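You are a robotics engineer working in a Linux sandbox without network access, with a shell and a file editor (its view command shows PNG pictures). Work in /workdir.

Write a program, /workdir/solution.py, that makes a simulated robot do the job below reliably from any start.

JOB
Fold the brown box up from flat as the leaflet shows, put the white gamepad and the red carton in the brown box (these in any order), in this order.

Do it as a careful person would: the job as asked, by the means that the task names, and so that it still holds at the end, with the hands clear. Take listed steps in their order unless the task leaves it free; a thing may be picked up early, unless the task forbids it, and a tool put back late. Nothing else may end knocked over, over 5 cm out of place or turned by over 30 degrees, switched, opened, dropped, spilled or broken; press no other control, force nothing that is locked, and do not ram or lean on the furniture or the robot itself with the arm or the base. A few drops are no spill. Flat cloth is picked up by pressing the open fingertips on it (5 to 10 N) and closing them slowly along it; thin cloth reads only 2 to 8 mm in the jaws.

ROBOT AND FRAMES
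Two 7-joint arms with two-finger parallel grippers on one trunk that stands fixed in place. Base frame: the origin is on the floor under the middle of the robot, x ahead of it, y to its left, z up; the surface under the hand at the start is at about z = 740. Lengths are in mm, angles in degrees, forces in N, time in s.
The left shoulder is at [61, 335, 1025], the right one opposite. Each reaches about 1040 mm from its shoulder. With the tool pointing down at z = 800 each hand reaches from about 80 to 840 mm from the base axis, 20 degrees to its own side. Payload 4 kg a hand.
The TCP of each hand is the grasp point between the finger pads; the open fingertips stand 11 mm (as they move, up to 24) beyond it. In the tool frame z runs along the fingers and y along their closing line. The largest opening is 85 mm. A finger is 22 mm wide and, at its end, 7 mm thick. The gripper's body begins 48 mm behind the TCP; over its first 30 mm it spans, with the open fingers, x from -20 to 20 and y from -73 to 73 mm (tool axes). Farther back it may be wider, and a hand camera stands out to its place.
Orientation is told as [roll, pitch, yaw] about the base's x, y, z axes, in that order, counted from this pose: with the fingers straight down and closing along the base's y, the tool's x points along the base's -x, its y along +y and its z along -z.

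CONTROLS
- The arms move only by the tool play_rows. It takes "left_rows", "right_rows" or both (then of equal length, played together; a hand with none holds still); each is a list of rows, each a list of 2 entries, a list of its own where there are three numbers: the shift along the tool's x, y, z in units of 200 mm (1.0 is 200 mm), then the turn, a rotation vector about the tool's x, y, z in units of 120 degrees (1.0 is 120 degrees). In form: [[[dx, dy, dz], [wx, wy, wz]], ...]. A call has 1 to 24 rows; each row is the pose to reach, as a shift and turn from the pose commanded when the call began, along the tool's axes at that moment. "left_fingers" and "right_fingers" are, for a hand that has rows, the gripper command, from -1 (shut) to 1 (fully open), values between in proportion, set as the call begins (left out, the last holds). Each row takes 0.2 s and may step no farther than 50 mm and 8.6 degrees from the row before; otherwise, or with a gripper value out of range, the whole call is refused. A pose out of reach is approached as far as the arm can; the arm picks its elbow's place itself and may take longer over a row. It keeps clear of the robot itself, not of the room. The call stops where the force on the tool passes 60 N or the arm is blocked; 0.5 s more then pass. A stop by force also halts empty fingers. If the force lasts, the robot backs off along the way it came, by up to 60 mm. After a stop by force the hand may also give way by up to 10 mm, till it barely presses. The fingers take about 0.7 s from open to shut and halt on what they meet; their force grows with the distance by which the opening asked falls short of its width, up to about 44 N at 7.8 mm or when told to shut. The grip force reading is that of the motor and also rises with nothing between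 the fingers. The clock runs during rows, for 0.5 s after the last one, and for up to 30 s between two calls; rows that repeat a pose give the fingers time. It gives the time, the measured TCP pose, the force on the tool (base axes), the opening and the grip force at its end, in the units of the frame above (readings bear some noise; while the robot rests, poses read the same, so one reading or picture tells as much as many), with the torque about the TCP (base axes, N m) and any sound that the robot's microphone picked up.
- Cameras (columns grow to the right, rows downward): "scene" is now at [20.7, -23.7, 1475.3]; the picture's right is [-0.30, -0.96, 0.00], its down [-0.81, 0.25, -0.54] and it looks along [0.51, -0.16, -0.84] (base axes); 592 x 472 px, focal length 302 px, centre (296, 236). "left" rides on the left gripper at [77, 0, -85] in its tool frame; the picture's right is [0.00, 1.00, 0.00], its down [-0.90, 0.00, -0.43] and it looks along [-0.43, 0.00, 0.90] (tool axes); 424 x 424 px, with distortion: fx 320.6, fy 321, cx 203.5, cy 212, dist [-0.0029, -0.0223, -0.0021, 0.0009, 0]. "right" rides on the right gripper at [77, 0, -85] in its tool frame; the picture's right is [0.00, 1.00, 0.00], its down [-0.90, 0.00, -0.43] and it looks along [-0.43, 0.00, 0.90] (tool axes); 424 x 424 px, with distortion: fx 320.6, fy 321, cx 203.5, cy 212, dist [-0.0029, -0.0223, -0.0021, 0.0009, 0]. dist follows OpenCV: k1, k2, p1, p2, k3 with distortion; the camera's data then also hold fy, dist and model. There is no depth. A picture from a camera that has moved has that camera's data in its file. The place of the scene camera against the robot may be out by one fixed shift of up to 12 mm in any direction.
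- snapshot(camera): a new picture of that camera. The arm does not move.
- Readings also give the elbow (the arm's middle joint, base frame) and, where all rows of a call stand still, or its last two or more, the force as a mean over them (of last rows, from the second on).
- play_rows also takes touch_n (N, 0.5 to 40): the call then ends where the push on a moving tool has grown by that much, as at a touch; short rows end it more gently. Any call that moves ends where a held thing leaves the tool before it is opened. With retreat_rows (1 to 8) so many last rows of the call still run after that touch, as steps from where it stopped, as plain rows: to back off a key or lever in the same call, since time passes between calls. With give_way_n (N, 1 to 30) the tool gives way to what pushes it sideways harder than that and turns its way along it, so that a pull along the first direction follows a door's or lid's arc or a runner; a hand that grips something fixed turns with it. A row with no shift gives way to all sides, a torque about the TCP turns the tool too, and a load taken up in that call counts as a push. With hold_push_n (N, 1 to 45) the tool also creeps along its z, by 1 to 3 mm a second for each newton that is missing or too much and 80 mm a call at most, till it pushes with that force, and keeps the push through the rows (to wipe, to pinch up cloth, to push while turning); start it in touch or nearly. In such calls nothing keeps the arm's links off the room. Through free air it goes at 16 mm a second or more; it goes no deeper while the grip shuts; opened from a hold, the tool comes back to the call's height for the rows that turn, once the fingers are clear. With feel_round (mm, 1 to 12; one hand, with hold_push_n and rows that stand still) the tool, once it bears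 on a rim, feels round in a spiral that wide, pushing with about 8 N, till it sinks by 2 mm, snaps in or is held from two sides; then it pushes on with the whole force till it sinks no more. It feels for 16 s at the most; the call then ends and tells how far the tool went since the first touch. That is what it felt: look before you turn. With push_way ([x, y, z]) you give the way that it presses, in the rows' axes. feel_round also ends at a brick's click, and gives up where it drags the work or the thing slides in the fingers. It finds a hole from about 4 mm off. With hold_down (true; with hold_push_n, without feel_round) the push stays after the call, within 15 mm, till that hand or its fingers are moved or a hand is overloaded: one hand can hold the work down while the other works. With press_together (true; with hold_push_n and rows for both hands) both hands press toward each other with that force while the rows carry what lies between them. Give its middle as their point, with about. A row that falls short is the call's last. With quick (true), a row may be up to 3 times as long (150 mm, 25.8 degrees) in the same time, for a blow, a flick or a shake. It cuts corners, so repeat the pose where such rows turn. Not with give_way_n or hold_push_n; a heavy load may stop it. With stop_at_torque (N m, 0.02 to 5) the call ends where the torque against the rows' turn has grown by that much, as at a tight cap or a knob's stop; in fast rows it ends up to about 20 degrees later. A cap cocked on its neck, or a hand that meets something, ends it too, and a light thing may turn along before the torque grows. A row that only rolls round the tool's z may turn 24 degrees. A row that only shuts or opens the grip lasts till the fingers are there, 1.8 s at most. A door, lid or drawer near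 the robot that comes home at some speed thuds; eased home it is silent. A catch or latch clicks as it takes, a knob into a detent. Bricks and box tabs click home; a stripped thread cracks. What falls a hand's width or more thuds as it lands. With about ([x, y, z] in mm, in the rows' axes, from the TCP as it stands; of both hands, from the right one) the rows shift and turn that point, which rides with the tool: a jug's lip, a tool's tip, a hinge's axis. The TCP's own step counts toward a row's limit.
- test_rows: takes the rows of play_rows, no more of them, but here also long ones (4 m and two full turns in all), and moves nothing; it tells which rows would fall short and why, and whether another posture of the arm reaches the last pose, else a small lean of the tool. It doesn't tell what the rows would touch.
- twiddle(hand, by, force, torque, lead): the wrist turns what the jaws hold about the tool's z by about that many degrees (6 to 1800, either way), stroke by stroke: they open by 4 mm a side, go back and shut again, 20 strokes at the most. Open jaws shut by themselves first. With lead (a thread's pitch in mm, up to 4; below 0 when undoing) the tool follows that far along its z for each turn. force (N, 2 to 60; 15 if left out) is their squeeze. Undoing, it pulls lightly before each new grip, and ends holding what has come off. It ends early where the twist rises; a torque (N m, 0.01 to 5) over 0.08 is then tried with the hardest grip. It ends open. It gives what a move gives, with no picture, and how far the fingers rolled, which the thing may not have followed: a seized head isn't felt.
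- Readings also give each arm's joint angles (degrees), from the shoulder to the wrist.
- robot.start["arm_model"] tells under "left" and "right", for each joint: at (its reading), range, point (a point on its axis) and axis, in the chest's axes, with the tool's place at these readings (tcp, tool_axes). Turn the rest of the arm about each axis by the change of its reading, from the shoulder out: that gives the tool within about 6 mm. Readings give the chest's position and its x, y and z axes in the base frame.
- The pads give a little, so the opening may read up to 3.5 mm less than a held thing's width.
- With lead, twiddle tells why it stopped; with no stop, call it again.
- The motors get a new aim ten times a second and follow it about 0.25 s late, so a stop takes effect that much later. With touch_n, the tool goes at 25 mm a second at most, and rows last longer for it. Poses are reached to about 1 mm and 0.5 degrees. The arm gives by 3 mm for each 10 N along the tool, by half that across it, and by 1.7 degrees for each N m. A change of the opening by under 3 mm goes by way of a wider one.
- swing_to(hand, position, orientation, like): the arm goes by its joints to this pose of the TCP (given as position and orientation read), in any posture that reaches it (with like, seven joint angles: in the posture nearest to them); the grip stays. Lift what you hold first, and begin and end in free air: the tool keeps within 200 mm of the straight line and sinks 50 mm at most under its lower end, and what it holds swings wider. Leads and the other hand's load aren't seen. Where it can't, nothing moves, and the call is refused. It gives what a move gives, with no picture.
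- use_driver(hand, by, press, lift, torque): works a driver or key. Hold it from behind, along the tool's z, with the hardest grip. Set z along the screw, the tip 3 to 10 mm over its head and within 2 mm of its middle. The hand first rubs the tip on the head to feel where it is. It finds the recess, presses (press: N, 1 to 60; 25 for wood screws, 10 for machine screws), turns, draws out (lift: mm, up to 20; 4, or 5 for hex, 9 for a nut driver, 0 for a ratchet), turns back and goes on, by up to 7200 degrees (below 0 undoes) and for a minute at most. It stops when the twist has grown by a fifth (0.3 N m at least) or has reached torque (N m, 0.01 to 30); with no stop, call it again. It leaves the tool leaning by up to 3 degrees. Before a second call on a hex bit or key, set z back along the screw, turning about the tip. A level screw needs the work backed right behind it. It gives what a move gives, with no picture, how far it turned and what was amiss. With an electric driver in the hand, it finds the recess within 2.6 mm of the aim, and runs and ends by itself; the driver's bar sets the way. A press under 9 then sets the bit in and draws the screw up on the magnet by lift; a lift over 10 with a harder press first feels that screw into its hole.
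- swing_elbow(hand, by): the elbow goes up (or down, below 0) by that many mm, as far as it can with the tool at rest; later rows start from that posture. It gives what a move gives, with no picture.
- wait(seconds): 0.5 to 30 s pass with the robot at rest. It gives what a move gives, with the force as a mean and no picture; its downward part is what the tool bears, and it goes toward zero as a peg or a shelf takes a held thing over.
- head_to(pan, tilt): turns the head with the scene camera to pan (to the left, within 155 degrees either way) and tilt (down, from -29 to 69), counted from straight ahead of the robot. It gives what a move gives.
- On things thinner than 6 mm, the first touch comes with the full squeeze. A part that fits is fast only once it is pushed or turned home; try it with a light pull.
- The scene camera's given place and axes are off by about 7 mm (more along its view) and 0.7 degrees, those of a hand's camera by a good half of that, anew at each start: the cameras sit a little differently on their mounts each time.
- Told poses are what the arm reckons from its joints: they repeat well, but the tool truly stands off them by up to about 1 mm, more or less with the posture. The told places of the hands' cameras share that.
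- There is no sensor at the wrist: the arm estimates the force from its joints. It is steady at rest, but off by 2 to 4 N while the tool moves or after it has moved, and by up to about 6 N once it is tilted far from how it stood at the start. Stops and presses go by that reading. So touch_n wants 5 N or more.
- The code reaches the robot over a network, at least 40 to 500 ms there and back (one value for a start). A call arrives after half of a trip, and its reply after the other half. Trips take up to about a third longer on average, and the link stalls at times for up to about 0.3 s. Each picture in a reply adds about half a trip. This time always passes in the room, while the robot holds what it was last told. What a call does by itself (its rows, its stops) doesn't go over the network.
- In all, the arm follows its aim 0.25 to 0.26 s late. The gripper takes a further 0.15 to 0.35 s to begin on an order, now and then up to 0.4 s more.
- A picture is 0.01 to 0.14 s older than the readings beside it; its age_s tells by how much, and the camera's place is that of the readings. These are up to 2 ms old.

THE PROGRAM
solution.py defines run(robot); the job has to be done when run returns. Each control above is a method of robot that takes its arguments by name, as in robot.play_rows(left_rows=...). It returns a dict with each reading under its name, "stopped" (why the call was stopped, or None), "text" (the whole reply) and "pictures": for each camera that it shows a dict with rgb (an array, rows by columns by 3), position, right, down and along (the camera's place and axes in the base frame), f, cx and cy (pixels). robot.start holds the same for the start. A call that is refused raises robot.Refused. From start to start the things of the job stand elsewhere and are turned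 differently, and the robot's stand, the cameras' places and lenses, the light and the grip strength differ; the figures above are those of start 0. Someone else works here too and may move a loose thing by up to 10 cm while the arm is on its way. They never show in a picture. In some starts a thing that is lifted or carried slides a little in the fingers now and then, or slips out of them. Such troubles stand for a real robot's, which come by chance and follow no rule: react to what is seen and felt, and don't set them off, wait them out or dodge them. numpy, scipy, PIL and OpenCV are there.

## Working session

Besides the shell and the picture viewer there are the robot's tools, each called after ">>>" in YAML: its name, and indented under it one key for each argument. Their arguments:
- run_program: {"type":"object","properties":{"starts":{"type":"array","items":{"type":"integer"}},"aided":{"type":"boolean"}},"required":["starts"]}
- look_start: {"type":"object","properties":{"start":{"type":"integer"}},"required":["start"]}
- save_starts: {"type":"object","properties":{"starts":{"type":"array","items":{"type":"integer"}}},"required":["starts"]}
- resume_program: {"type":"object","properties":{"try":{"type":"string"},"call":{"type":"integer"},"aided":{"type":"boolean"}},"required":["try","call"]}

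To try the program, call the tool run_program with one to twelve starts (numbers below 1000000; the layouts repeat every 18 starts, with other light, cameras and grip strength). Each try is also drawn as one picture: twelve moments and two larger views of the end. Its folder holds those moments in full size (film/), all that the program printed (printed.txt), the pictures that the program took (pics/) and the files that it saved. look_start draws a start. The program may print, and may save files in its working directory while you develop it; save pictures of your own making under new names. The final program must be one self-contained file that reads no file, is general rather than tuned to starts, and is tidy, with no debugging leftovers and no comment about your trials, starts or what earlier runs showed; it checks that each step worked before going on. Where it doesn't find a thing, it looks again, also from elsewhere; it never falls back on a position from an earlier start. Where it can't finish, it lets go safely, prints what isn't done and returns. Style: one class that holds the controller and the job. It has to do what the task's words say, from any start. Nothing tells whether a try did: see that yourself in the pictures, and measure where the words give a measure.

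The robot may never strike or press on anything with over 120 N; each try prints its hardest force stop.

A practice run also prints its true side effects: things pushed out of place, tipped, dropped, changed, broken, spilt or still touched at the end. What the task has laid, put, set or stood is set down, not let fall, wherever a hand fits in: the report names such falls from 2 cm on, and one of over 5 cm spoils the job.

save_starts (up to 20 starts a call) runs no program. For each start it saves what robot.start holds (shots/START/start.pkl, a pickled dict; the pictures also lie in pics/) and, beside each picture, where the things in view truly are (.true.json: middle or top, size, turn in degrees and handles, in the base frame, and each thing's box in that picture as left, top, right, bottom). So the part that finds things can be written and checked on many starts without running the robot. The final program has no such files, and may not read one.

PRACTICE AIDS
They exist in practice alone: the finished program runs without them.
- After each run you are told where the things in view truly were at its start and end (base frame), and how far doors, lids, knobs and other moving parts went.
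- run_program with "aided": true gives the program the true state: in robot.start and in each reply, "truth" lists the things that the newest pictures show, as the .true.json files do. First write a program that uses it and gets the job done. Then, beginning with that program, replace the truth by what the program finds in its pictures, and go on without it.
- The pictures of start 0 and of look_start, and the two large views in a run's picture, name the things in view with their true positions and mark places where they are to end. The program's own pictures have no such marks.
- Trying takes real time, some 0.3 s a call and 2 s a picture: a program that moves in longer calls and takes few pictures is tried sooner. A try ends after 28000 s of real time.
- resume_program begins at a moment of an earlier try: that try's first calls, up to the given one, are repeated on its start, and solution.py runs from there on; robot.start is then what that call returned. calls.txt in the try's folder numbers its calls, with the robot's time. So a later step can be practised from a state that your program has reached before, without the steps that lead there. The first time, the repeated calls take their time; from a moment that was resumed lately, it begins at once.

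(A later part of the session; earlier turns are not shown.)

View /tmp/m.png

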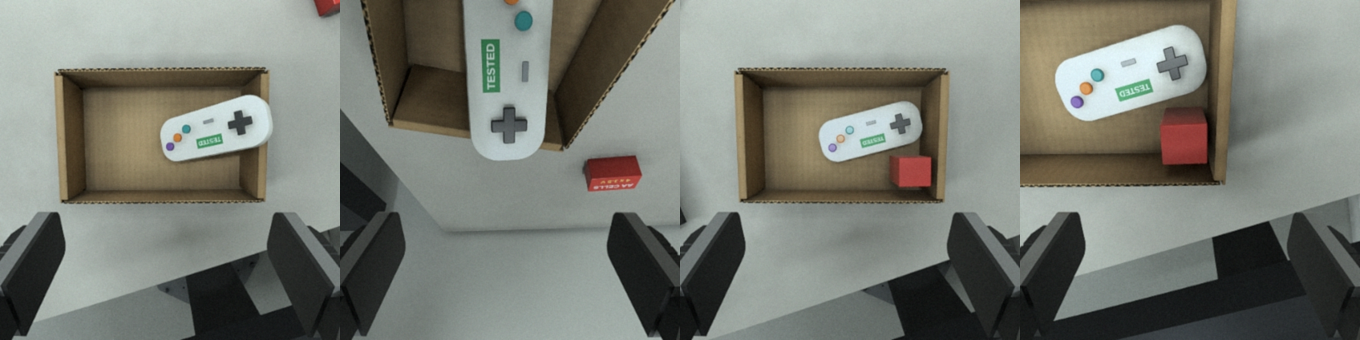

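```bash
cd /workdir && cmp solution.py dev/v045/solution.py && echo same && ls dev dev/v045 && wc -l dev/p?_*.py && diff <(cat dev/v045/p?_*.py) <(cat dev/p?_*.py)
```

```text
same
dev:
aid.py
base.py
ed.py
ends.py
exp.py
exp_drop.py
exp_drop2.py
exp_hold.py
exp_hold2.py
exp_setup.py
kin.py
lk.py
mk.sh
mock.py
mont.py
mounts.py
old
p0_head.py
p1_vision.py
p2_move.py
p3_look.py
p4_fold.py
p5_items.py
pin.py
rect.py
run_final.py
run_fold.py
sh.sh
sum.sh
t1.py
t_lean.py
v029
v030
v039
v043
v044
v045
x1.py
x2.py
x3.py
x4.py

dev/v045:
p0_head.py
p1_vision.py
p2_move.py
p3_look.py
p4_fold.py
p5_items.py
solution.py
  153 dev/p0_head.py
  228 dev/p1_vision.py
  162 dev/p2_move.py
   81 dev/p3_look.py
  272 dev/p4_fold.py
  190 dev/p5_items.py
 1086 total
27a28
> HAND_Y = 70.0               # half width of the open hand
38a40
> PROPPED = 32                # the pitch of a gamepad with one end on the rim
223,224c225,226
< def match(picture, layer, face, scale, around, span, yaws):
<     """Where a level face is best seen within span of a point (x, y, z): a pose with its score."""
---
> def match(picture, layer, face, scale, around, span, yaws, pitch=0):
>     """Where a face, pitched along its x, is best seen within span of a point (x, y, z): a pose with its score."""
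226c228
<     grid = np.dstack([*np.meshgrid(columns, rows), np.zeros((len(rows), len(columns)))])
---
>     grid = np.dstack([*np.meshgrid(columns, rows), np.zeros((len(rows), len(columns)))]) @ tilt((sin(pitch), 0)).T
236c238
<             best = {"x": x, "y": y, "yaw": float(yaw), "score": score}
---
>             best = {"x": x, "y": y, "yaw": float(yaw), "pitch": pitch, "score": score}
345a348,369
> def fit_gamepad(picture, rough):
>     """The pose of a roughly seen gamepad, which lies flat or is propped on the rim of the box."""
>     length, breadth, thickness = SIZES[GAMEPAD]
>     sight = to_base(rough, (0, 0, thickness + 1)) - picture["eye"]
> 
>     def fit(pitch):
>         rise = (length / 2 + CARD) * abs(sin(pitch))
>         middle = picture["eye"] + sight * (1 + rise / sight[2])
>         pose = match(picture, "colours", gamepad_face(1), 1, middle, 12, rough["yaw"] + np.arange(-12, 13), pitch)
>         return {**pose, "size": (length, breadth, thickness + rise)}
> 
>     return max(map(fit, (0, PROPPED, -PROPPED)), key=lambda pose: pose["score"] - 0.05 * bool(pose["pitch"]))
> 
> 
> def fit_carton(picture, rough):
>     """The pose of a roughly seen carton, which lies flat or stands on end."""
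>     length, breadth, height = SIZES[CARTON]
>     lying, on_end = {**rough, "size": SIZES[CARTON]}, {**rough, "size": (breadth, height, length)}
>     return max((fit_outline(lambda _: [picture], "red", block_panels, guess, {"x": 10, "y": 10, "yaw": 10})
>                 for guess in (lying, {**lying, "yaw": rough["yaw"] + 90}, on_end)), key=lambda pose: pose["score"])
> 
> 
347,351c371,375
<     """The pose of the gamepad or the carton, if it is seen lying within span of a place."""
<     length, breadth, height = SIZES[name]
<     layer, face, turns = ("colours", gamepad_face, 360) if name == GAMEPAD else ("red", carton_face, 180)
<     top = TABLE + height + 1
<     rough = match(picture, layer, face(3), 3, (around["x"], around["y"], top), span, range(0, turns, 10))
---
>     """The pose of the gamepad or the carton, if it is seen within span of a place."""
>     layer, face, turns, fit = {GAMEPAD: ("colours", gamepad_face, 360, fit_gamepad),
>                                CARTON: ("red", carton_face, 180, fit_carton)}[name]
>     top = (around["x"], around["y"], TABLE + SIZES[name][2] + 1)
>     rough = match(picture, layer, face(3), 3, top, span, range(0, turns, 10))
354,360c378
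<     if name == GAMEPAD:
<         fine = match(picture, layer, face(1), 1, (rough["x"], rough["y"], top), 8, rough["yaw"] + np.arange(-8, 9))
<         fine["size"] = SIZES[name]
<     else:
<         lying, on_end = {**rough, "size": SIZES[name]}, {**rough, "size": (breadth, height, length)}
<         fine = max((fit_outline(lambda _: [picture], layer, block_panels, guess, {"x": 10, "y": 10, "yaw": 10})
<                     for guess in (lying, {**lying, "yaw": rough["yaw"] + 90}, on_end)), key=lambda fit: fit["score"])
---
>     fine = fit(picture, rough)
381c399
<         self.packed = {}        # the things last seen in the box
---
>         self.contents = {}      # the things last seen in the box
880a899,902
>     def gaps(self, thing):
>         """How far a thing's middle is outside the long walls, and outside the ends."""
>         return abs(to_thing(self.box, to_base(thing, (0, 0, 0)))[:2]) - (HALF_X, HALF_Y)
> 
882,883c904,908
<         """Tells whether a thing's middle lies between the walls of the box."""
<         return (abs(to_thing(self.box, to_base(thing, (0, 0, 0)))[:2]) < (HALF_X, HALF_Y)).all()
---
>         return self.gaps(thing).max() < 0
> 
>     def packed(self, name):
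>         """Tells whether a thing was last seen lying flat in the box."""
>         return name in self.contents and not self.contents[name]["pitch"]
886c911
<         """Measures the finished box and notes what lies in it; looks again from aside if it misses a thing."""
---
>         """Measures the finished box and notes what is in it; looks again from aside if it misses a thing."""
892,893c917,918
<         sought, self.packed = {*sought, *self.packed}, contents(self.views[side])
<         if sought - set(self.packed):
---
>         sought, self.contents = {*sought, *self.contents}, contents(self.views[side])
>         if sought - set(self.contents):
895c920
<             self.packed.update(contents(self.look(HANDS[side])))
---
>             self.contents.update(contents(self.look(HANDS[side])))
901,902c926,928
<         tips = to_base(thing, (0, 0, max(height - 17, 5) - shortfall(width)))
<         return self.reach(RIGHT, tips, 35 + wrap(heading - 35, 180)), width
---
>         normal = turn(thing["yaw"]) @ [sin(thing["pitch"]), 0, cos(thing["pitch"])]
>         tips = to_base(thing, (0, 0, height)) - (min(height - 5, 17) + shortfall(width)) * normal
>         return self.reach(RIGHT, tips, 35 + wrap(heading - 35, 180), normal[:2]), width
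914,915c940,950
<     def pick(self, name):
<         """Finds a thing outside the box, grips it and lifts it."""
---
>     def make_room(self, thing):
>         """Slides the box away from a thing that lies too close for the open hand, by pushing a wall from inside."""
>         gaps = self.gaps(thing)
>         way = -np.sign(to_thing(self.box, to_base(thing, (0, 0, 0)))[:2]) * (gaps == gaps.max())
>         touch = np.array([HALF_X - PAD_X, ROOM_Y - PAD_Y])
>         start, end = (self.at(RIGHT, (*way * (touch + push), 40)) for push in (-20, HAND_Y + 10 - gaps.max()))
>         if self.travel(RIGHT, start, 0):
>             self.play(RIGHT, [end, end, start], step=8)
> 
>     def approach(self, name):
>         """Finds a thing and brings the right hand over it; returns its pose as seen from there, if it is seen."""
917c952
<         thing = next(filter(None, sightings), None)
---
>         thing = self.contents.get(name) or next(filter(None, sightings), None)
923,925c958
<             if thing is None or self.within(thing):
<                 return False
<             if moved(thing, last) < 40:
---
>             if thing is None or moved(thing, last) < 40:
926a960,969
>         return thing
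> 
>     def pick(self, name):
>         """Grips a thing, on the table or where it has fallen into the box; tells whether it is held."""
>         thing = self.approach(name)
>         if thing is None:
>             return False
>         if 0 < self.gaps(thing).max() < HAND_Y:
>             self.make_room(thing)
>             return False
928c971,972
<         if not self.travel(RIGHT, grip + 70 * UP, width + 24) or self.lower(grip) > 6:
---
>         opening = width + (14 if self.within(thing) else 24)
>         if not self.travel(RIGHT, grip + 70 * UP, opening) or self.lower(grip) > 6:
930,931c974,975
<         last, thing = thing, spot(self.look("right"), name, thing, 40)
<         if thing is not None and moved(thing, last) > (12 if thing["score"] > 0.6 else 25):
---
>         now = spot(self.look("right"), name, thing, 40)
>         if now is not None and moved(now, thing) > (12 if now["score"] > 0.6 else 25):
935c979
<             self.play(RIGHT, [grip], width + 24)
---
>             self.play(RIGHT, [grip], opening)
937c981,982
<         self.carried = grip
---
>         self.carried = self.grip_for({**thing, "size": SIZES[name], "pitch": 0})[0] if thing["pitch"] else grip
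>         self.contents.pop(name, None)
973c1018
<         for other in self.packed.values():
---
>         for other in self.contents.values():
981a1027,1042
>     def lay(self, name):
>         """Sets the carried thing down in the box; if it meets something on its way down, the box is measured anew."""
>         for allowed in (22, 22, 42):
>             berth = self.berth(name)
>             if not self.carry(berth):
>                 break
>             if self.lower(berth - 4 * UP) < allowed:
>                 self.release()
>                 return True
>             if not self.carry(self.carried):
>                 break
>             self.look_inside(LEFT)
>             self.park(LEFT)
>         self.put_back()
>         return False
> 
983,996c1044,1045
<         """Puts a thing into the box; if it meets something on its way down, the box is measured anew."""
<         if self.pick(name):
<             for allowed in (22, 22, 42):
<                 berth = self.berth(name)
<                 if not self.carry(berth):
<                     break
<                 if self.lower(berth - 4 * UP) < allowed:
<                     self.release()
<                     break
<                 if not self.carry(self.carried):
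<                     break
<                 self.look_inside(LEFT)
<                 self.park(LEFT)
<             self.put_back()
---
>         """Puts a thing into the box. One that fell in counts only if it lies flat and the hand can't take it up."""
>         mishap = self.pick(name) and not self.lay(name)
998c1047
<         return name in self.packed
---
>         return self.packed(name) and not mishap
1005c1054
<                 if name not in self.packed:
---
>                 if not self.packed(name):
1021c1070
<         undone += [f"the {name} is not in the box" for name in SIZES if name not in self.packed]
---
>         undone += [f"the {name} is not in the box" for name in SIZES if not self.packed(name)]
```

```bash
cd /workdir && cat dev/p0_head.py dev/p1_vision.py
```

```text
"""Fold the flat brown box up, then put the white gamepad and the red carton into it.

Box frame: the origin is on the table under the middle of the base, x runs across the box (away
from the robot) and y along it (to the left). A side is +1 or -1: sx picks a long wall, sy picks
an end of the box, and also the hand on that side (+1 is the left one).

Each long wall has an ear at either end. Each end is an outer wall, a narrow strip and an inner
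wall: it rises, rolls over the two ears and locks with its tabs in the base.

An aim is a hand's pose as six numbers: the place of the shut fingertips, the heading of the hand
camera (degrees from straight ahead) and the level part of the unit vector from tips to wrist.
"""
import math

import cv2
import numpy as np
from scipy.optimize import least_squares
from scipy.spatial.transform import Rotation

LEFT, RIGHT = SIDES = (1, -1)
HANDS = {LEFT: "left", RIGHT: "right"}
CORNERS = ((1, 1), (1, -1), (-1, -1), (-1, 1))
UP = np.array([0, 0, 1.0, 0, 0, 0])

TABLE = 740.0
TIP = 24.2                  # shut fingertips beyond the TCP
PAD_X, PAD_Y = 11.0, 7.0    # half width and thickness of a fingertip
HAND_Y = 70.0               # half width of the open hand

CARD = 2.5
HINGE_Z = 1.3
HALF_X, HALF_Y = 66.5, 108.3    # hinges of the long walls and of the ends
EAR_Y = 104.8                   # hinges of the ears
ROOM_Y = 100.0                  # half the inside length of the finished box
WALL, OUTER, STRIP, INNER = 61.5, 63.0, 6.7, 58.5
EAR = ((2.5, 0), (2.5, 57.7), (6, 61.2), (43.5, 61.2), (56, 37.2), (59, 0))    # (up, out from the hinge)

GAMEPAD, CARTON = "white gamepad", "red carton"
SIZES = {GAMEPAD: (125.0, 52.0, 21.0), CARTON: (60.0, 34.0, 31.0)}
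PROPPED = 32                # the pitch of a gamepad with one end on the rim


# -------------------------------------------------------------------- geometry

def cos(degrees):
    return math.cos(math.radians(degrees))


def sin(degrees):
    return math.sin(math.radians(degrees))


def turn(degrees):
    """Rotation about the vertical."""
    return np.array([[cos(degrees), -sin(degrees), 0], [sin(degrees), cos(degrees), 0], [0, 0, 1]])


def wrap(degrees, period=360.0):
    return (degrees + period / 2) % period - period / 2


def tilt(lean):
    """The least rotation that takes the vertical to the unit vector with this level part."""
    size = math.hypot(*lean)
    scale = math.asin(size) / size if size > 1e-9 else 1.0
    return Rotation.from_rotvec([-lean[1] * scale, lean[0] * scale, 0]).as_matrix()


def tool_pose(aim):
    """TCP position and tool axes of an aim."""
    axes = tilt(aim[4:]) @ turn(aim[3]) @ np.diag([1.0, -1.0, -1.0])
    return aim[:3] - TIP * axes[:, 2], axes


def joint_angles(arm, place, axes, ideal):
    """Joint angles near the ideal ones with which an arm's tool has this pose (in the chest's frame)."""
    points, (low, high) = np.array(arm["point"]), np.transpose(arm["range"])

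    def misses(angles):
        turns = Rotation.from_rotvec(arm["axis"] * (angles - arm["at"])[:, None], degrees=True).as_matrix()
        tcp, frame = arm["tcp"], np.transpose(arm["tool_axes"])
        for point, rotation in zip(points[::-1], turns[::-1]):
            tcp, frame = point + rotation @ (tcp - point), rotation @ frame
        return np.r_[tcp - place, 300 * (frame - axes).ravel(), (angles - ideal) * [0, 0, 0.03, 0, 0.01, 0, 0]]

    low, high = low + 2, high - 2
    return least_squares(misses, np.clip(ideal, low, high), bounds=(low, high), max_nfev=40).x


def shortfall(width):
    """How far the fingertips at this opening stay behind the shut ones."""
    return TIP + 33 - math.sqrt(57.5 ** 2 - (width / 2 - 5.5) ** 2)


def to_base(thing, points):
    """Points in the frame of a thing (x, y, yaw) that lies on the table, in the base frame."""
    return np.asarray(points, float) @ turn(thing["yaw"]).T + [thing["x"], thing["y"], TABLE]


def to_thing(thing, point):
    """A point of the base frame in a thing's frame."""
    return (np.asarray(point[:3], float) - [thing["x"], thing["y"], TABLE]) @ turn(thing["yaw"])


def moved(one, other):
    """About how far (mm) two poses of a thing are apart."""
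    return math.hypot(one["x"] - other["x"], one["y"] - other["y"]) + abs(wrap(one["yaw"] - other["yaw"], 180))


def wall_point(sx, angle, up, y, inward=0.0):
    """A point on a long wall, or off its inner face, in the box frame."""
    return (sx * (HALF_X + up * cos(angle) + (HINGE_Z - inward) * sin(angle)), y,
            HINGE_Z + up * sin(angle) + (HINGE_Z + inward) * cos(angle))


def ear_outline(sx, sy, wall, angle):
    """The corners of an ear in the box frame."""
    return [wall_point(sx, wall, up, sy * (EAR_Y + out * cos(angle)), out * sin(angle)) for up, out in EAR]


def end_point(rise, roll, along, off=0.0):
    """(distance from the box's middle, height) of a point on an end's inner wall, or off its back."""
    return (HALF_Y + OUTER * cos(rise) + STRIP * cos(rise + roll / 2)
            + along * cos(rise + roll) + off * sin(rise + roll),
            HINGE_Z + OUTER * sin(rise) + STRIP * sin(rise + roll / 2)
            + along * sin(rise + roll) - off * cos(rise + roll))


def box_panels(box):
    """The panels of the box, folded as far as its angles say, as polygons in the base frame."""
    panels = [[(sx * HALF_X, sy * HALF_Y, CARD) for sx, sy in CORNERS]]
    for sx in SIDES:
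        wall = box["wall", sx]
        panels.append([wall_point(sx, wall, WALL * (top > 0), sy * (EAR_Y + HINGE_Z)) for top, sy in CORNERS])
        panels += [ear_outline(sx, sy, wall, box["ear", sx, sy]) for sy in SIDES]
    for sy in SIDES:
        rise, roll = box["rise", sy], box["roll", sy]
        foot, top = (HALF_Y, HINGE_Z), end_point(rise, 0, -STRIP)
        bend, edge = end_point(rise, roll, 0), end_point(rise, roll, INNER)
        for lines in (((foot, HALF_X), (top, HALF_X)), ((top, 62.5), (bend, 62.5)), ((bend, 62.5), (edge, 60.0))):
            panels.append([(sx * half, sy * (u + HINGE_Z * sin(rise)), z + HINGE_Z)
                           for line, sx in CORNERS for (u, z), half in [lines[line > 0]]])
    return [to_base(box, panel) for panel in panels]


def block_panels(thing):
    """The top and the sides of a block-shaped thing."""
    length, breadth, height = thing["size"]
    foot = to_base(thing, [(sx * length / 2, sy * breadth / 2, 0) for sx, sy in CORNERS])
    top = foot + [0, 0, height]
    return [top] + [np.array([foot[k - 1], foot[k], top[k], top[k - 1]]) for k in range(4)]


# ---------------------------------------------------------------------- vision

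def remounted(picture, mount):
    """The picture with its camera shifted (mm) and turned (degrees) along its own axes."""
    axes = np.array([picture["right"], picture["down"], picture["along"]])
    return dict(picture, eye=picture["position"] + np.asarray(mount[:3]) @ axes,
                axes=Rotation.from_rotvec(mount[3:], degrees=True).as_matrix() @ axes)


def project(picture, points):
    """The pixels at which points of the base frame are seen."""
    seen = (points - picture["eye"]) @ picture["axes"].T
    depth = np.maximum(seen[..., 2], 20.0)
    x, y = seen[..., 0] / depth, seen[..., 1] / depth
    k1, k2, p1, p2, k3 = picture.get("dist", np.zeros(5))
    r = np.minimum(x * x + y * y, 1.5)
    gain = 1 + r * (k1 + r * (k2 + r * k3))
    x, y = x * gain + 2 * p1 * x * y + p2 * (r + 2 * x * x), y * gain + p1 * (r + 2 * y * y) + 2 * p2 * x * y
    return np.stack([picture["cx"] + picture["f"] * x, picture["cy"] + picture.get("fy", picture["f"]) * y], -1)


def sample(image, pixels):
    return cv2.remap(image, pixels.astype(np.float32), None, cv2.INTER_LINEAR)


def colour_maps(rgb):
    """Colours against the grey of the room; how brown and how red (0 to 1) each pixel is; where it is lit."""
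    rgb = cv2.GaussianBlur(np.float32(rgb), (0, 0), 0.7) + 8
    light, warmth = rgb.mean(axis=2), np.log(rgb[..., 0] / rgb[..., 2])
    bright = light >= 0.55 * np.percentile(light, 90)
    colours = rgb / np.median(rgb[bright & (abs(warmth - np.percentile(warmth[bright], 10)) < 0.15)], axis=0)
    red, green, blue = np.moveaxis(np.log(colours), 2, 0)
    redness = np.clip((red - green - np.maximum(green - blue, 0) - 0.06) / 0.35, 0, 1)
    brownness = np.clip((red - blue - 0.06) / 0.36, 0, 1) * (1 - redness)
    return {"colours": colours, "brown": brownness, "lit": np.float32(colours.mean(axis=2) > 0.45),
            "red": cv2.morphologyEx(redness, cv2.MORPH_CLOSE, np.ones((9, 9)))}


def gamepad_face(scale):
    """The gamepad from above, with its cross, label and buttons, at so many mm a pixel."""
    x, y = np.meshgrid(np.arange(-66, 66.1, scale), np.arange(-30, 30.1, scale))

    def patch(at_x, at_y, half_x, half_y, radius=0.0):
        off = np.hypot(np.maximum(abs(x - at_x) - half_x, 0), np.maximum(abs(y - at_y) - half_y, 0))
        return off <= radius

    face = np.full(x.shape + (3,), 0.85, np.float32)
    face[patch(0, 0, 41, 6, 19)] = 1.3
    face[patch(-35, 0, 12, 4) | patch(-35, 0, 4, 12)] = 0.3
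    face[patch(-2.5, -10, 6, 2)] = 0.8
    face[patch(0, 11, 14.5, 5)] = 0.55, 0.9, 0.65
    face[patch(24.5, -7.5, 0, 0, 5)] = 0.35, 0.75, 0.8
    face[patch(37, 0, 0, 0, 5)] = 1.25, 0.7, 0.35
    face[patch(49, 7.5, 0, 0, 5)] = 0.65, 0.4, 0.85
    return cv2.GaussianBlur(face, (0, 0), 0.8)


def carton_face(scale):
    """The red of the carton from above."""
    x, y = np.meshgrid(np.arange(-48, 48.1, scale), np.arange(-36, 36.1, scale))
    return cv2.GaussianBlur(np.float32((abs(x) <= 32) & (abs(y) <= 20)), (0, 0), 2 / scale)


def blank_face(box, scale):
    """The brown of the box from above."""
    face = np.zeros((2 * int(260 / scale) + 1, 2 * int(150 / scale) + 1), np.float32)
    for panel in box_panels({**box, "x": 0, "y": 0, "yaw": 0}):
        cv2.fillPoly(face, [np.int32(np.round(panel[:, :2] / scale) + np.array(face.shape[::-1]) // 2)], 1.0)
    return face


def match(picture, layer, face, scale, around, span, yaws, pitch=0):
    """Where a face, pitched along its x, is best seen within span of a point (x, y, z): a pose with its score."""
    rows, columns = (scale * np.arange(-count, count + 1) for count in np.array(face.shape[:2]) // 2 + span // scale)
    grid = np.dstack([*np.meshgrid(columns, rows), np.zeros((len(rows), len(columns)))]) @ tilt((sin(pitch), 0)).T
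    floor = (0.35 * face.std()) ** 2 * face.size
    best = {"score": -1.0}
    for yaw in yaws:
        view = sample(picture[layer], project(picture, grid @ turn(yaw).T + around))
        product = cv2.matchTemplate(view, face, cv2.TM_CCOEFF)
        scores = cv2.matchTemplate(view, face, cv2.TM_CCOEFF_NORMED) * np.clip(product / floor / 3, 0, 1)
        _, score, _, (column, row) = cv2.minMaxLoc(scores)
        if score > best["score"]:
            x, y, _ = turn(yaw) @ grid[row + face.shape[0] // 2, column + face.shape[1] // 2] + around
            best = {"x": x, "y": y, "yaw": float(yaw), "pitch": pitch, "score": score}
    return best


def silhouette(picture, panels):
    """The mask of the pixels that these panels cover."""
    mask = np.zeros(picture["lit"].shape, np.uint8)
    pixels = np.int32(8 * project(picture, np.vstack(panels)))
    for polygon in np.split(pixels, np.cumsum([len(panel) for panel in panels])[:-1]):
        cv2.fillPoly(mask, [polygon], 1, shift=3)
    return mask


def rough_box(picture, box, choices):
    """The pose, and the angles among the choices, with which the box best covers the brown in a picture."""
    evidence = np.where(picture["brown"] > 0.6, 1, -picture["lit"]).astype(np.int8)

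    def cover(guess):
        return int(evidence[silhouette(picture, box_panels(guess)) > 0].sum())

    def better(guess, others, margin):
        best = max(others, key=cover)
        return best if cover(best) > cover(guess) + margin else guess

    def refold(guess):
        for name, angles in choices.items():
            guess = better(guess, [{**guess, name: angle} for angle in angles], 250)
        return guess

    def shift(guess):
        for step in (32, 16, 8, 4):
            last = None
            while guess is not last:
                last = guess
                guess = better(guess, [{**guess, name: guess[name] + sign * size} for sign in SIDES
                                       for name, size in (("x", step), ("y", step), ("yaw", step / 2))], 20)
        return guess

    return max(shift(refold(shift(box))), refold(shift(refold(box))), key=cover)


def find_edges(picture, layer, panels, reach):
    """Looks for the colour's edge across the panels' outline.

    Returns the points that found it (as blends of the panels' corners), their normals, the edge's
    pixels, and the number of points at which the outline should have been in view."""
    corners, blends, ways = np.vstack(panels), [], []
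    for ring in np.split(np.eye(len(corners)), np.cumsum([len(panel) for panel in panels])[:-1]):
        for start, end in zip(ring, np.roll(ring, 1, axis=0)):
            length = np.linalg.norm((end - start) @ corners)
            for along in np.arange(4, length - 3, 5):
                blends.append(start + (end - start) * along / length)
                ways.append((end - start) / length)
    blends = np.array(blends)
    pixels = project(picture, blends @ corners)
    normals = (project(picture, (blends + ways) @ corners) - pixels) @ [[0, 1], [-1, 0]]
    normals /= np.linalg.norm(normals, axis=1, keepdims=True) + 1e-9

    def across(image, offsets):
        return sample(image, pixels[:, None] + normals[:, None] * np.asarray(offsets)[..., None])

    mask = silhouette(picture, panels)
    normals[across(mask, [2.5])[:, 0] > 0] *= -1
    on_outline = (across(mask, [-2.5, 2.5, 5, 8]) == [1, 0, 0, 0]).all(axis=1)
    offsets = np.arange(-reach, reach + 0.1, 0.25)
    steps = sum(across(picture[layer], offsets - k) - across(picture[layer], offsets + k) for k in (0.7, 1.5, 2.5)) / 3
    found = offsets[np.argmax(steps - 0.1 * abs(offsets) / reach, axis=1)][:, None]
    in_view = on_outline & (across(picture["lit"], [4, 7]).min(axis=1) > 0.5)
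    good = in_view & (steps.max(axis=1) > 0.25) & (across(picture["lit"], found + [3, 5]).min(axis=1) > 0.5)
    return blends[good], normals[good], (pixels + found * normals)[good], int(in_view.sum())


def fit_outline(pictures, layer, model, values, spread):
    """Fits the values named in spread, so that model(values) has the outline seen in pictures(values).

    The result's score is the share of the outline that lies on an edge."""
    names, scales = list(spread), np.array(list(spread.values()))
    prior = np.array([values[name] for name in names])

    def unpack(change):
        return {**values, **dict(zip(names, prior + change * scales))}

    def misses(change, edges):
        guess = unpack(change)
        corners = np.vstack(model(guess))
        return np.concatenate([((project(picture, blends @ corners) - targets) * normals).sum(axis=1)
                               for picture, (blends, normals, targets, _) in zip(pictures(guess), edges)] + [change])

    change = np.zeros(len(names))
    for reach in (12, 6, 4):
        guess = unpack(change)
        edges = [find_edges(picture, layer, model(guess), reach) for picture in pictures(guess)]
        change = least_squares(misses, change, args=(edges,), loss="cauchy", f_scale=reach / 4, max_nfev=20).x
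    hits = np.sum(abs(misses(change, edges)[:-len(names)]) < 2)
    return {**unpack(change), "score": hits / max(sum(edge[3] for edge in edges), 20)}


def ear_angle(picture, box, sx, sy):
    """The angle at which the flutes in the upper edge of a standing ear are seen."""
    def flutes(angle):
        _, _, _, _, outer, root = to_base(box, ear_outline(sx, sy, box["wall", sx], angle))
        line = root + np.linspace(0.2, 1.0, 21)[:, None] * (outer - root)
        aside = np.cross(outer - root, [0, 0, 1]) / np.linalg.norm(outer - root)
        lines = line + np.arange(-3, 4)[:, None, None] * aside
        light = np.log(sample(picture["colours"][..., 0], project(picture, lines)) + 0.05)
        return np.median(abs(light[:, 2:] - light[:, :-2]), axis=1).mean()

    return float(max(range(-45, 160, 3), key=flutes))


def fit_gamepad(picture, rough):
    """The pose of a roughly seen gamepad, which lies flat or is propped on the rim of the box."""
    length, breadth, thickness = SIZES[GAMEPAD]
    sight = to_base(rough, (0, 0, thickness + 1)) - picture["eye"]

    def fit(pitch):
        rise = (length / 2 + CARD) * abs(sin(pitch))
        middle = picture["eye"] + sight * (1 + rise / sight[2])
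        pose = match(picture, "colours", gamepad_face(1), 1, middle, 12, rough["yaw"] + np.arange(-12, 13), pitch)
        return {**pose, "size": (length, breadth, thickness + rise)}

    return max(map(fit, (0, PROPPED, -PROPPED)), key=lambda pose: pose["score"] - 0.05 * bool(pose["pitch"]))


def fit_carton(picture, rough):
    """The pose of a roughly seen carton, which lies flat or stands on end."""
    length, breadth, height = SIZES[CARTON]
    lying, on_end = {**rough, "size": SIZES[CARTON]}, {**rough, "size": (breadth, height, length)}
    return max((fit_outline(lambda _: [picture], "red", block_panels, guess, {"x": 10, "y": 10, "yaw": 10})
                for guess in (lying, {**lying, "yaw": rough["yaw"] + 90}, on_end)), key=lambda pose: pose["score"])


def spot(picture, name, around, span):
    """The pose of the gamepad or the carton, if it is seen within span of a place."""
    layer, face, turns, fit = {GAMEPAD: ("colours", gamepad_face, 360, fit_gamepad),
                               CARTON: ("red", carton_face, 180, fit_carton)}[name]
    top = (around["x"], around["y"], TABLE + SIZES[name][2] + 1)
    rough = match(picture, layer, face(3), 3, top, span, range(0, turns, 10))
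    if rough["score"] < 0.5:
        return None
    fine = fit(picture, rough)
    return fine if rough["score"] + fine["score"] > 1.15 else None
```

```bash
cd /workdir && cat dev/p2_move.py dev/p3_look.py dev/p5_items.py dev/run_final.py
```

```text
class BoxJob:
    """The controller and the job. A step that can't be done raises RuntimeError."""

    def __init__(self, robot):
        self.robot = robot
        self.reading = robot.start
        self.arms = {side: robot.start["arm_model"][hand] for side, hand in HANDS.items()}
        self.chest = np.array(robot.start["chest position"], float)
        self.shoulder = {side: self.chest + self.arms[side]["point"][1] for side in SIDES}
        self.aim = {side: self.measured(side) for side in SIDES}
        self.mounts = {camera: np.zeros(6) for camera in ("scene", "left", "right")}
        self.views = {}         # each hand's last picture of the box
        self.holder = None      # the hand that holds the box down
        self.stance = None      # where and how it does so
        self.carried = None     # the aim at which the thing in the right hand was picked up
        self.clicks = 0
        self.folded = False
        self.contents = {}      # the things last seen in the box
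        self.box = {(part, side): 0.0 for part in ("wall", "rise", "roll") for side in SIDES}
        self.box.update({("ear", sx, sy): 0.0 for sx, sy in CORNERS})

    # ------------------------------------------------------------------ moving

    def call(self, control, **arguments):
        """Uses one of the robot's controls; returns why it was stopped, if it was."""
        self.reading = {**self.reading, **getattr(self.robot, control)(**arguments)}
        self.clicks += self.reading["text"].count("click")
        return self.reading["stopped"]

    def read(self, side, name):
        return np.array(self.reading[f"{HANDS[side]}_{name}"], float)

    def measured(self, side):
        """The aim at which a hand is read to stand."""
        axes = Rotation.from_euler("xyz", self.read(side, "orientation"), degrees=True).as_matrix()
        axes = axes @ np.diag([-1.0, 1.0, -1.0])
        lean = -axes[:2, 2]
        ahead = tilt(lean).T @ axes[:, 0]
        tips = self.read(side, "position") + TIP * axes[:, 2]
        heading = self.bearing(side, tips) - side * self.read(side, "joint angles")[6]
        return np.r_[tips, heading + wrap(math.degrees(math.atan2(ahead[1], ahead[0])) - heading), lean]

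    def bearing(self, side, point):
        """The direction in which a point lies from a shoulder."""
        return math.degrees(math.atan2(point[1] - self.shoulder[side][1], point[0] - self.shoulder[side][0]))

    def tips(self, side):
        """Where a hand's shut fingertips are, in the box frame."""
        return to_thing(self.box, self.measured(side))

    def play(self, side, aims, width=None, step=40.0, **options):
        """Moves a hand through aims in straight lines; returns why it was stopped, if it was."""
        path = [self.aim[side]]
        for aim in aims:
            change = aim - path[-1]
            angle = abs(change[3]) / (2 if options.get("quick") else 1) + 65 * np.linalg.norm(change[4:])
            count = max(1, math.ceil(max(np.linalg.norm(change[:3]) / step, angle / 8)))
            path += [aim - change * (1 - k / count) for k in range(1, count + 1)]
        if width is not None:
            options[f"{HANDS[side]}_fingers"] = float(np.clip(width / 42.5 - 1, -1, 1))
        for first in range(1, len(path), 24):
            part = path[first:first + 24]
            origin, axes = tool_pose(self.aim[side])
            options[f"{HANDS[side]}_rows"] = [
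                [(axes.T @ (place - origin) / 200).tolist(),
                 (Rotation.from_matrix(axes.T @ frame).as_rotvec(degrees=True) / 120).tolist()]
                for place, frame in map(tool_pose, part)]
            if self.call("play_rows", **options):
                self.aim[side] = self.measured(side)
                return self.reading["stopped"]
            self.aim[side] = part[-1]
        return None

    def swing(self, side, aim):
        """Goes to an aim by the joints, ending with the elbow up: long rows would let it stray out sideways."""
        place, axes = tool_pose(aim)
        bearing = self.bearing(side, aim)
        like = joint_angles(self.arms[side], place - self.chest, axes,
                            [-side * bearing, 30, 12, 90, 0, 60, side * (bearing - aim[3])])
        orientation = Rotation.from_matrix(axes @ np.diag([-1.0, 1.0, -1.0])).as_euler("xyz", degrees=True)
        try:
            stopped = self.call("swing_to", hand=HANDS[side], position=place.tolist(),
                                orientation=orientation.tolist(), like=like.tolist())
        except self.robot.Refused:
            return False
        self.aim[side] = self.measured(side) if stopped else aim
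        return not stopped

    def settle(self, side, aim):
        """Makes good what a hand stands off its aim, unless something is in its way."""
        for _ in range(3):
            error = self.measured(side) - aim
            if np.linalg.norm(error[:3]) < 3 and abs(error[3]) < 1.5 and np.linalg.norm(error[4:]) < 0.03:
                return True
            self.aim[side] = self.measured(side)
            if np.linalg.norm(self.read(side, "contact_force")) > 10 or self.play(side, [aim, aim]):
                break
        return False

    def travel(self, side, aim, width=None, clear=140.0):
        """Goes up to a clear height over the table, across, and down to an aim in free air."""
        up, over = (self.raised(side, end, TABLE + clear) for end in (self.aim[side], aim))
        path = [up, over, over, aim, aim]
        if np.linalg.norm((over - up)[:3]) + 3 * abs(over[3] - up[3]) > 90:
            if (width is not None or self.aim[side][2] < up[2]) and self.play(side, [up], width, quick=True):
                return False
            aside = self.reach(side, over[:3] + [0, side * 40, 60], over[3], over[4:])
            if not (self.swing(side, over) or self.swing(side, aside)):
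                return False
            path = [] if np.allclose(self.aim[side], aim) else [over, aim, aim]
        return not self.play(side, path, width, quick=True) and self.settle(side, aim)

    def raised(self, side, aim, height):
        """An aim, taken up to at least this height."""
        return aim if aim[2] >= height else self.reach(side, (aim[0], aim[1], height), aim[3], aim[4:])

    def reach(self, side, tips, heading, lean=(0.0, 0.0)):
        """An aim, leant as far as it takes to keep the wrist in easy reach and not far out to the side."""
        hand, shoulder, tips = 334.0, self.shoulder[side], np.asarray(tips, float)
        wrist = tips[:2] + hand * np.asarray(lean)
        wrist[1] = side * min(side * wrist[1], max(side * shoulder[1], side * tips[1] - 20))
        for _ in range(2):
            rise = tips[2] + math.sqrt(max(hand ** 2 - np.sum((wrist - tips[:2]) ** 2), 0)) - shoulder[2]
            out = wrist - shoulder[:2]
            span = np.linalg.norm(out)
            wanted = np.clip(math.hypot(span, rise), 280.0, 718.0)
            wrist = shoulder[:2] + out / span * math.sqrt(wanted ** 2 - rise ** 2)
        if np.linalg.norm(wrist - tips[:2]) > 0.8 * hand:
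            raise RuntimeError("it is out of reach")
        return np.r_[tips, heading, (wrist - tips[:2]) / hand]

    def at(self, side, point, heading=0.0, lean=(0.0, 0.0)):
        """An aim given in the box frame."""
        yaw = self.box["yaw"]
        return self.reach(side, to_base(self.box, point), yaw + heading, turn(yaw)[:2, :2] @ lean)

    def pushing(self, side, aim, force):
        """The aim at which a hand, held at the given one, pushes with a force (box frame): the arm is springy."""
        span = np.linalg.norm(aim[:2] - self.shoulder[side][:2]) / 1000
        softness = np.array([[1.25 - 0.93 * span, 0, 0.45 * span], [0, 1.67 * span, 0], [0.45 * span, 0, 1.18 * span]])
        bearing = self.bearing(side, aim)
        return aim + np.r_[turn(bearing) @ softness @ turn(self.box["yaw"] - bearing) @ force, 0, 0, 0]

    def inward(self, side, sx, points):
        """A heading (box frame) that keeps the camera over the box while the tips pass these points."""
        if sx < 0:
            return 0.0
        bearings = [self.bearing(side, point) - self.box["yaw"] for point in to_base(self.box, points)]
        left, right = min(180.0, min(bearings) + 166), max(-180.0, max(bearings) - 166)
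        own, other = (left, right) if side == LEFT else (right, left)
        return own if 180 - abs(own) < 3 * (180 - abs(other)) else other

    def take_posture(self, side):
        """Brings a hand over the table, with its camera to the front."""
        aims = (np.array([x, side * y, TABLE + 260, 0, 0, 0], float) for x, y in ((450, 220), (400, 280), (500, 160)))
        if not any(self.swing(side, aim) and self.settle(side, aim) for aim in aims):
            raise RuntimeError(f"the {HANDS[side]} arm can't take up its working posture")

    def park(self, side):
        """Takes a hand away from the work, and out of the head camera's view of it."""
        self.travel(side, np.array([440.0, side * 310.0, TABLE + 280, 0, 0, 0]), clear=200)

    # ----------------------------------------------------------------- looking

    def look(self, camera):
        """A new picture, with its colour maps."""
        self.call("snapshot", camera=camera)
        picture = self.reading["pictures"][camera]
        return remounted({**picture, **colour_maps(picture["rgb"])}, self.mounts[camera])

    def glances(self, pan):
        """Pictures of the table: from the head, then from the right hand at one place after another."""
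        self.call("head_to", pan=pan, tilt=55)
        yield self.look("scene")
        for x, y in ((440, -310), (620, -310), (560, -60), (380, -60)):
            self.travel(RIGHT, self.reach(RIGHT, (x, y, TABLE + 290), 0, (-0.2, 0)), 85)
            yield self.look("right")
            yield self.look("scene")

    def lookout(self, side):
        """The aim from which a hand's camera looks straight down: on its end, or into the finished box."""
        return self.at(side, (-35, 0 if self.folded else side * 110, 220), lean=(-sin(20), 0))

    def calibrate(self):
        """Fits the flat box and both hand cameras' mounts to views from two directions; tells whether they agree."""
        views = []
        for side, hand in HANDS.items():
            self.travel(side, self.at(side, (0, side * 150, 230), side * 80), 85)
            views.append((hand, self.look(hand)))
            self.travel(side, self.lookout(side))
            self.views[side] = self.look(hand)
            views.append((hand, self.views[side]))

        def pictures(guess):
            return [remounted(view, [guess[hand, k] for k in range(6)]) for hand, view in views]

        spread = {(hand, k): 2.5 if k < 3 else 0.3 for hand in HANDS.values() for k in range(6)}
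        rough = {**dict.fromkeys(spread, 0.0), **rough_box(views[-1][1], self.box, {})}
        fit = fit_outline(pictures, "brown", box_panels, rough, {**spread, "x": 10, "y": 10, "yaw": 5})
        if fit["score"] <= 0.8:
            return False
        self.mounts.update({hand: np.array([fit[hand, k] for k in range(6)]) for hand in HANDS.values()})
        self.box = {name: fit[name] for name in self.box}
        return True

    def find_blank(self):
        """Looks for the flat box from one place after another, and measures it from close by."""
        for picture in self.glances(-5):
            found = match(picture, "brown", blank_face(self.box, 5), 5, (520, -60, TABLE), 330, range(-90, 90, 5))
            if found["score"] >= 0.6:
                self.box.update(found)
                if self.calibrate():
                    return
                for side in SIDES:
                    self.park(side)
        raise RuntimeError("the flat box was not found")

    def survey(self, side, choices=None):
        """Measures the box with a hand's camera; choices holds the angles that may have changed a lot."""
        near = [("wall", sx) for sx in SIDES] + [("ear", sx, side) for sx in SIDES] + [("rise", side), ("roll", side)]
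        for _ in range(4):
            if np.abs(self.aim[side] - self.lookout(side)).max() > 25 or self.read(side, "grip_width") < 80:
                self.travel(side, self.lookout(side), 85)
            picture = self.views[side] = self.look(HANDS[side])
            rough = rough_box(picture, self.box, choices or {})
            spread = {"x": 10, "y": 10, "yaw": 5, **{name: 3 for name in near if rough[name]}}
            fit = fit_outline(lambda _: [picture], "brown", box_panels, rough, spread)
            if fit["score"] < 0.55:
                self.withdraw()
                self.park(side)
                self.box = rough_box(self.look("scene"), self.box, {})
                continue
            last, self.box = self.box, fit
            if moved(fit, last) < 25:
                return
        raise RuntimeError("the box is not seen well enough")

    def clutter(self, side, x, y):
        """How much (0 for bare table) a hand's last picture shows where its fingers would go down."""
        patch = np.dstack([*np.mgrid[x - 12:x + 16:2, y - 18:y + 19:2], np.full((14, 19), CARD)])
        colours = np.log(sample(self.views[side]["colours"], project(self.views[side], to_base(self.box, patch))) + 0.1)
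        return min(max(np.ptp(colours) - 0.35, np.abs(colours).max() - 0.5, 0.0), 1.0)

    # ----------------------------------------------------------------- packing

    def gaps(self, thing):
        """How far a thing's middle is outside the long walls, and outside the ends."""
        return abs(to_thing(self.box, to_base(thing, (0, 0, 0)))[:2]) - (HALF_X, HALF_Y)

    def within(self, thing):
        return self.gaps(thing).max() < 0

    def packed(self, name):
        """Tells whether a thing was last seen lying flat in the box."""
        return name in self.contents and not self.contents[name]["pitch"]

    def look_inside(self, side, *sought):
        """Measures the finished box and notes what is in it; looks again from aside if it misses a thing."""
        def contents(picture):
            things = {name: spot(picture, name, self.box, 110) for name in SIZES}
            return {name: thing for name, thing in things.items() if thing and self.within(thing)}

        self.survey(side)
        sought, self.contents = {*sought, *self.contents}, contents(self.views[side])
        if sought - set(self.contents):
            self.travel(side, self.at(side, (20, side * 60, 210)))
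            self.contents.update(contents(self.look(HANDS[side])))

    def grip_for(self, thing):
        """The aim and the opening that grip a thing the way it is to lie in the box."""
        length, breadth, height = thing["size"]
        width, heading = (length, thing["yaw"] + 90) if length < 70 else (breadth, thing["yaw"])
        normal = turn(thing["yaw"]) @ [sin(thing["pitch"]), 0, cos(thing["pitch"])]
        tips = to_base(thing, (0, 0, height)) - (min(height - 5, 17) + shortfall(width)) * normal
        return self.reach(RIGHT, tips, 35 + wrap(heading - 35, 180), normal[:2]), width

    def lower(self, aim):
        """Lowers the right hand to an aim or to a touch; returns how far above the aim it ends."""
        for _ in range(3):
            before = self.measured(RIGHT)[2]
            self.play(RIGHT, [aim], step=5, touch_n=6)
            after = self.measured(RIGHT)[2]
            if after - aim[2] < 9 or before - after < 4:
                break
        return after - aim[2]

    def make_room(self, thing):
        """Slides the box away from a thing that lies too close for the open hand, by pushing a wall from inside."""
        gaps = self.gaps(thing)
        way = -np.sign(to_thing(self.box, to_base(thing, (0, 0, 0)))[:2]) * (gaps == gaps.max())
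        touch = np.array([HALF_X - PAD_X, ROOM_Y - PAD_Y])
        start, end = (self.at(RIGHT, (*way * (touch + push), 40)) for push in (-20, HAND_Y + 10 - gaps.max()))
        if self.travel(RIGHT, start, 0):
            self.play(RIGHT, [end, end, start], step=8)

    def approach(self, name):
        """Finds a thing and brings the right hand over it; returns its pose as seen from there, if it is seen."""
        sightings = (spot(picture, name, {"x": 520, "y": -200}, 360) for picture in self.glances(-20))
        thing = self.contents.get(name) or next(filter(None, sightings), None)
        if thing is None:
            raise RuntimeError(f"the {name} was not found")
        for _ in range(2):
            self.travel(RIGHT, self.raised(RIGHT, self.grip_for(thing)[0], TABLE + 145), 85)
            last, thing = thing, spot(self.look("right"), name, thing, 120)
            if thing is None or moved(thing, last) < 40:
                break
        return thing

    def pick(self, name):
        """Grips a thing, on the table or where it has fallen into the box; tells whether it is held."""
        thing = self.approach(name)
        if thing is None:
            return False
        if 0 < self.gaps(thing).max() < HAND_Y:
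            self.make_room(thing)
            return False
        grip, width = self.grip_for(thing)
        opening = width + (14 if self.within(thing) else 24)
        if not self.travel(RIGHT, grip + 70 * UP, opening) or self.lower(grip) > 6:
            return False
        now = spot(self.look("right"), name, thing, 40)
        if now is not None and moved(now, thing) > (12 if now["score"] > 0.6 else 25):
            return False
        self.play(RIGHT, [grip], width - 12)
        if abs(self.read(RIGHT, "grip_width") - width) > 5:
            self.play(RIGHT, [grip], opening)
            return False
        self.carried = self.grip_for({**thing, "size": SIZES[name], "pitch": 0})[0] if thing["pitch"] else grip
        self.contents.pop(name, None)
        return True

    def carry(self, aim):
        """Takes the thing in the right hand high over an aim; tells whether it is still held there."""
        width = self.read(RIGHT, "grip_width")
        up, over = self.aim[RIGHT].copy(), aim + 90 * UP
        up[2] = over[2]
        for _ in range(3):
            stopped = self.play(RIGHT, [up, up, over, over], step=25)
            if self.read(RIGHT, "grip_width") < width - 7:
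                self.carried = None
                return False
            if not stopped:
                break
            up = np.r_[self.aim[RIGHT][:2], over[2], self.aim[RIGHT][3:]]
        self.settle(RIGHT, over)
        return True

    def release(self):
        """Lets go of a thing that has been set down, opening no wider than the box allows."""
        self.play(RIGHT, [self.aim[RIGHT]], self.read(RIGHT, "grip_width") + 7)
        self.play(RIGHT, [self.aim[RIGHT] + 70 * UP], step=15)
        self.carried = None

    def put_back(self):
        """Sets the thing in the right hand, if there is one, down where it was picked up."""
        grip = self.carried
        if grip is not None and self.carry(grip):
            self.lower(grip - 6 * UP)
            self.release()

    def berth(self, name):
        """The aim that sets the carried thing on the box's middle line, with the most room about it."""
        half = (SIZES[name][0] if name == GAMEPAD else SIZES[name][1]) / 2
        y = ROOM_Y - 14 - half
        for other in self.contents.values():
            taken = [to_thing(self.box, corner)[1] for corner in block_panels(other)[0]]
            low, high = max((-ROOM_Y, min(taken)), (max(taken), ROOM_Y), key=lambda gap: gap[1] - gap[0])
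            y = np.clip((low + high) / 2, half + 4 - ROOM_Y, ROOM_Y - 4 - half)
        grip = self.carried
        way = 1 if grip[3] > self.box["yaw"] else -1
        pitch = grip[4:] @ [cos(grip[3]), sin(grip[3])]
        return self.at(RIGHT, (0, y, grip[2] - TABLE + CARD), way * 90, (0, way * pitch))

    def lay(self, name):
        """Sets the carried thing down in the box; if it meets something on its way down, the box is measured anew."""
        for allowed in (22, 22, 42):
            berth = self.berth(name)
            if not self.carry(berth):
                break
            if self.lower(berth - 4 * UP) < allowed:
                self.release()
                return True
            if not self.carry(self.carried):
                break
            self.look_inside(LEFT)
            self.park(LEFT)
        self.put_back()
        return False

    def put_in(self, name, attempt):
        """Puts a thing into the box. One that fell in counts only if it lies flat and the hand can't take it up."""
        mishap = self.pick(name) and not self.lay(name)
        self.look_inside(RIGHT, name)
        return self.packed(name) and not mishap

    def pack(self):
        """Puts both things in, coming back to one that gave trouble."""
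        self.look_inside(RIGHT)
        for name in 2 * list(SIZES):
            try:
                if not self.packed(name):
                    self.insist(self.put_in, name)
            except RuntimeError as trouble:
                print(f"Left the {name} for now: {trouble}")
                self.put_back()

    # ----------------------------------------------------------------- the job

    def do(self):
        """Does the job, clears the hands and prints whatever is left undone."""
        for stage in (self.work, self.clear_hands):
            try:
                stage()
            except (RuntimeError, self.robot.Refused) as trouble:
                print("Stopped:", trouble)
        undone = ["the brown box is not folded up"] * (not self.folded)
        undone += [f"the {name} is not in the box" for name in SIZES if not self.packed(name)]
        print("Not done: " + "; ".join(undone) if undone else "Done: the box is folded up and both things lie in it.")

    def work(self):
        for side in SIDES:
            self.take_posture(side)
        self.fold_box()
        self.pack()

    def clear_hands(self):
        """Lets go safely of whatever is held, and takes both hands away."""
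        self.put_back()
        self.withdraw()
        for side in SIDES:
            self.park(side)


def run(robot):
    BoxJob(robot).do()
```

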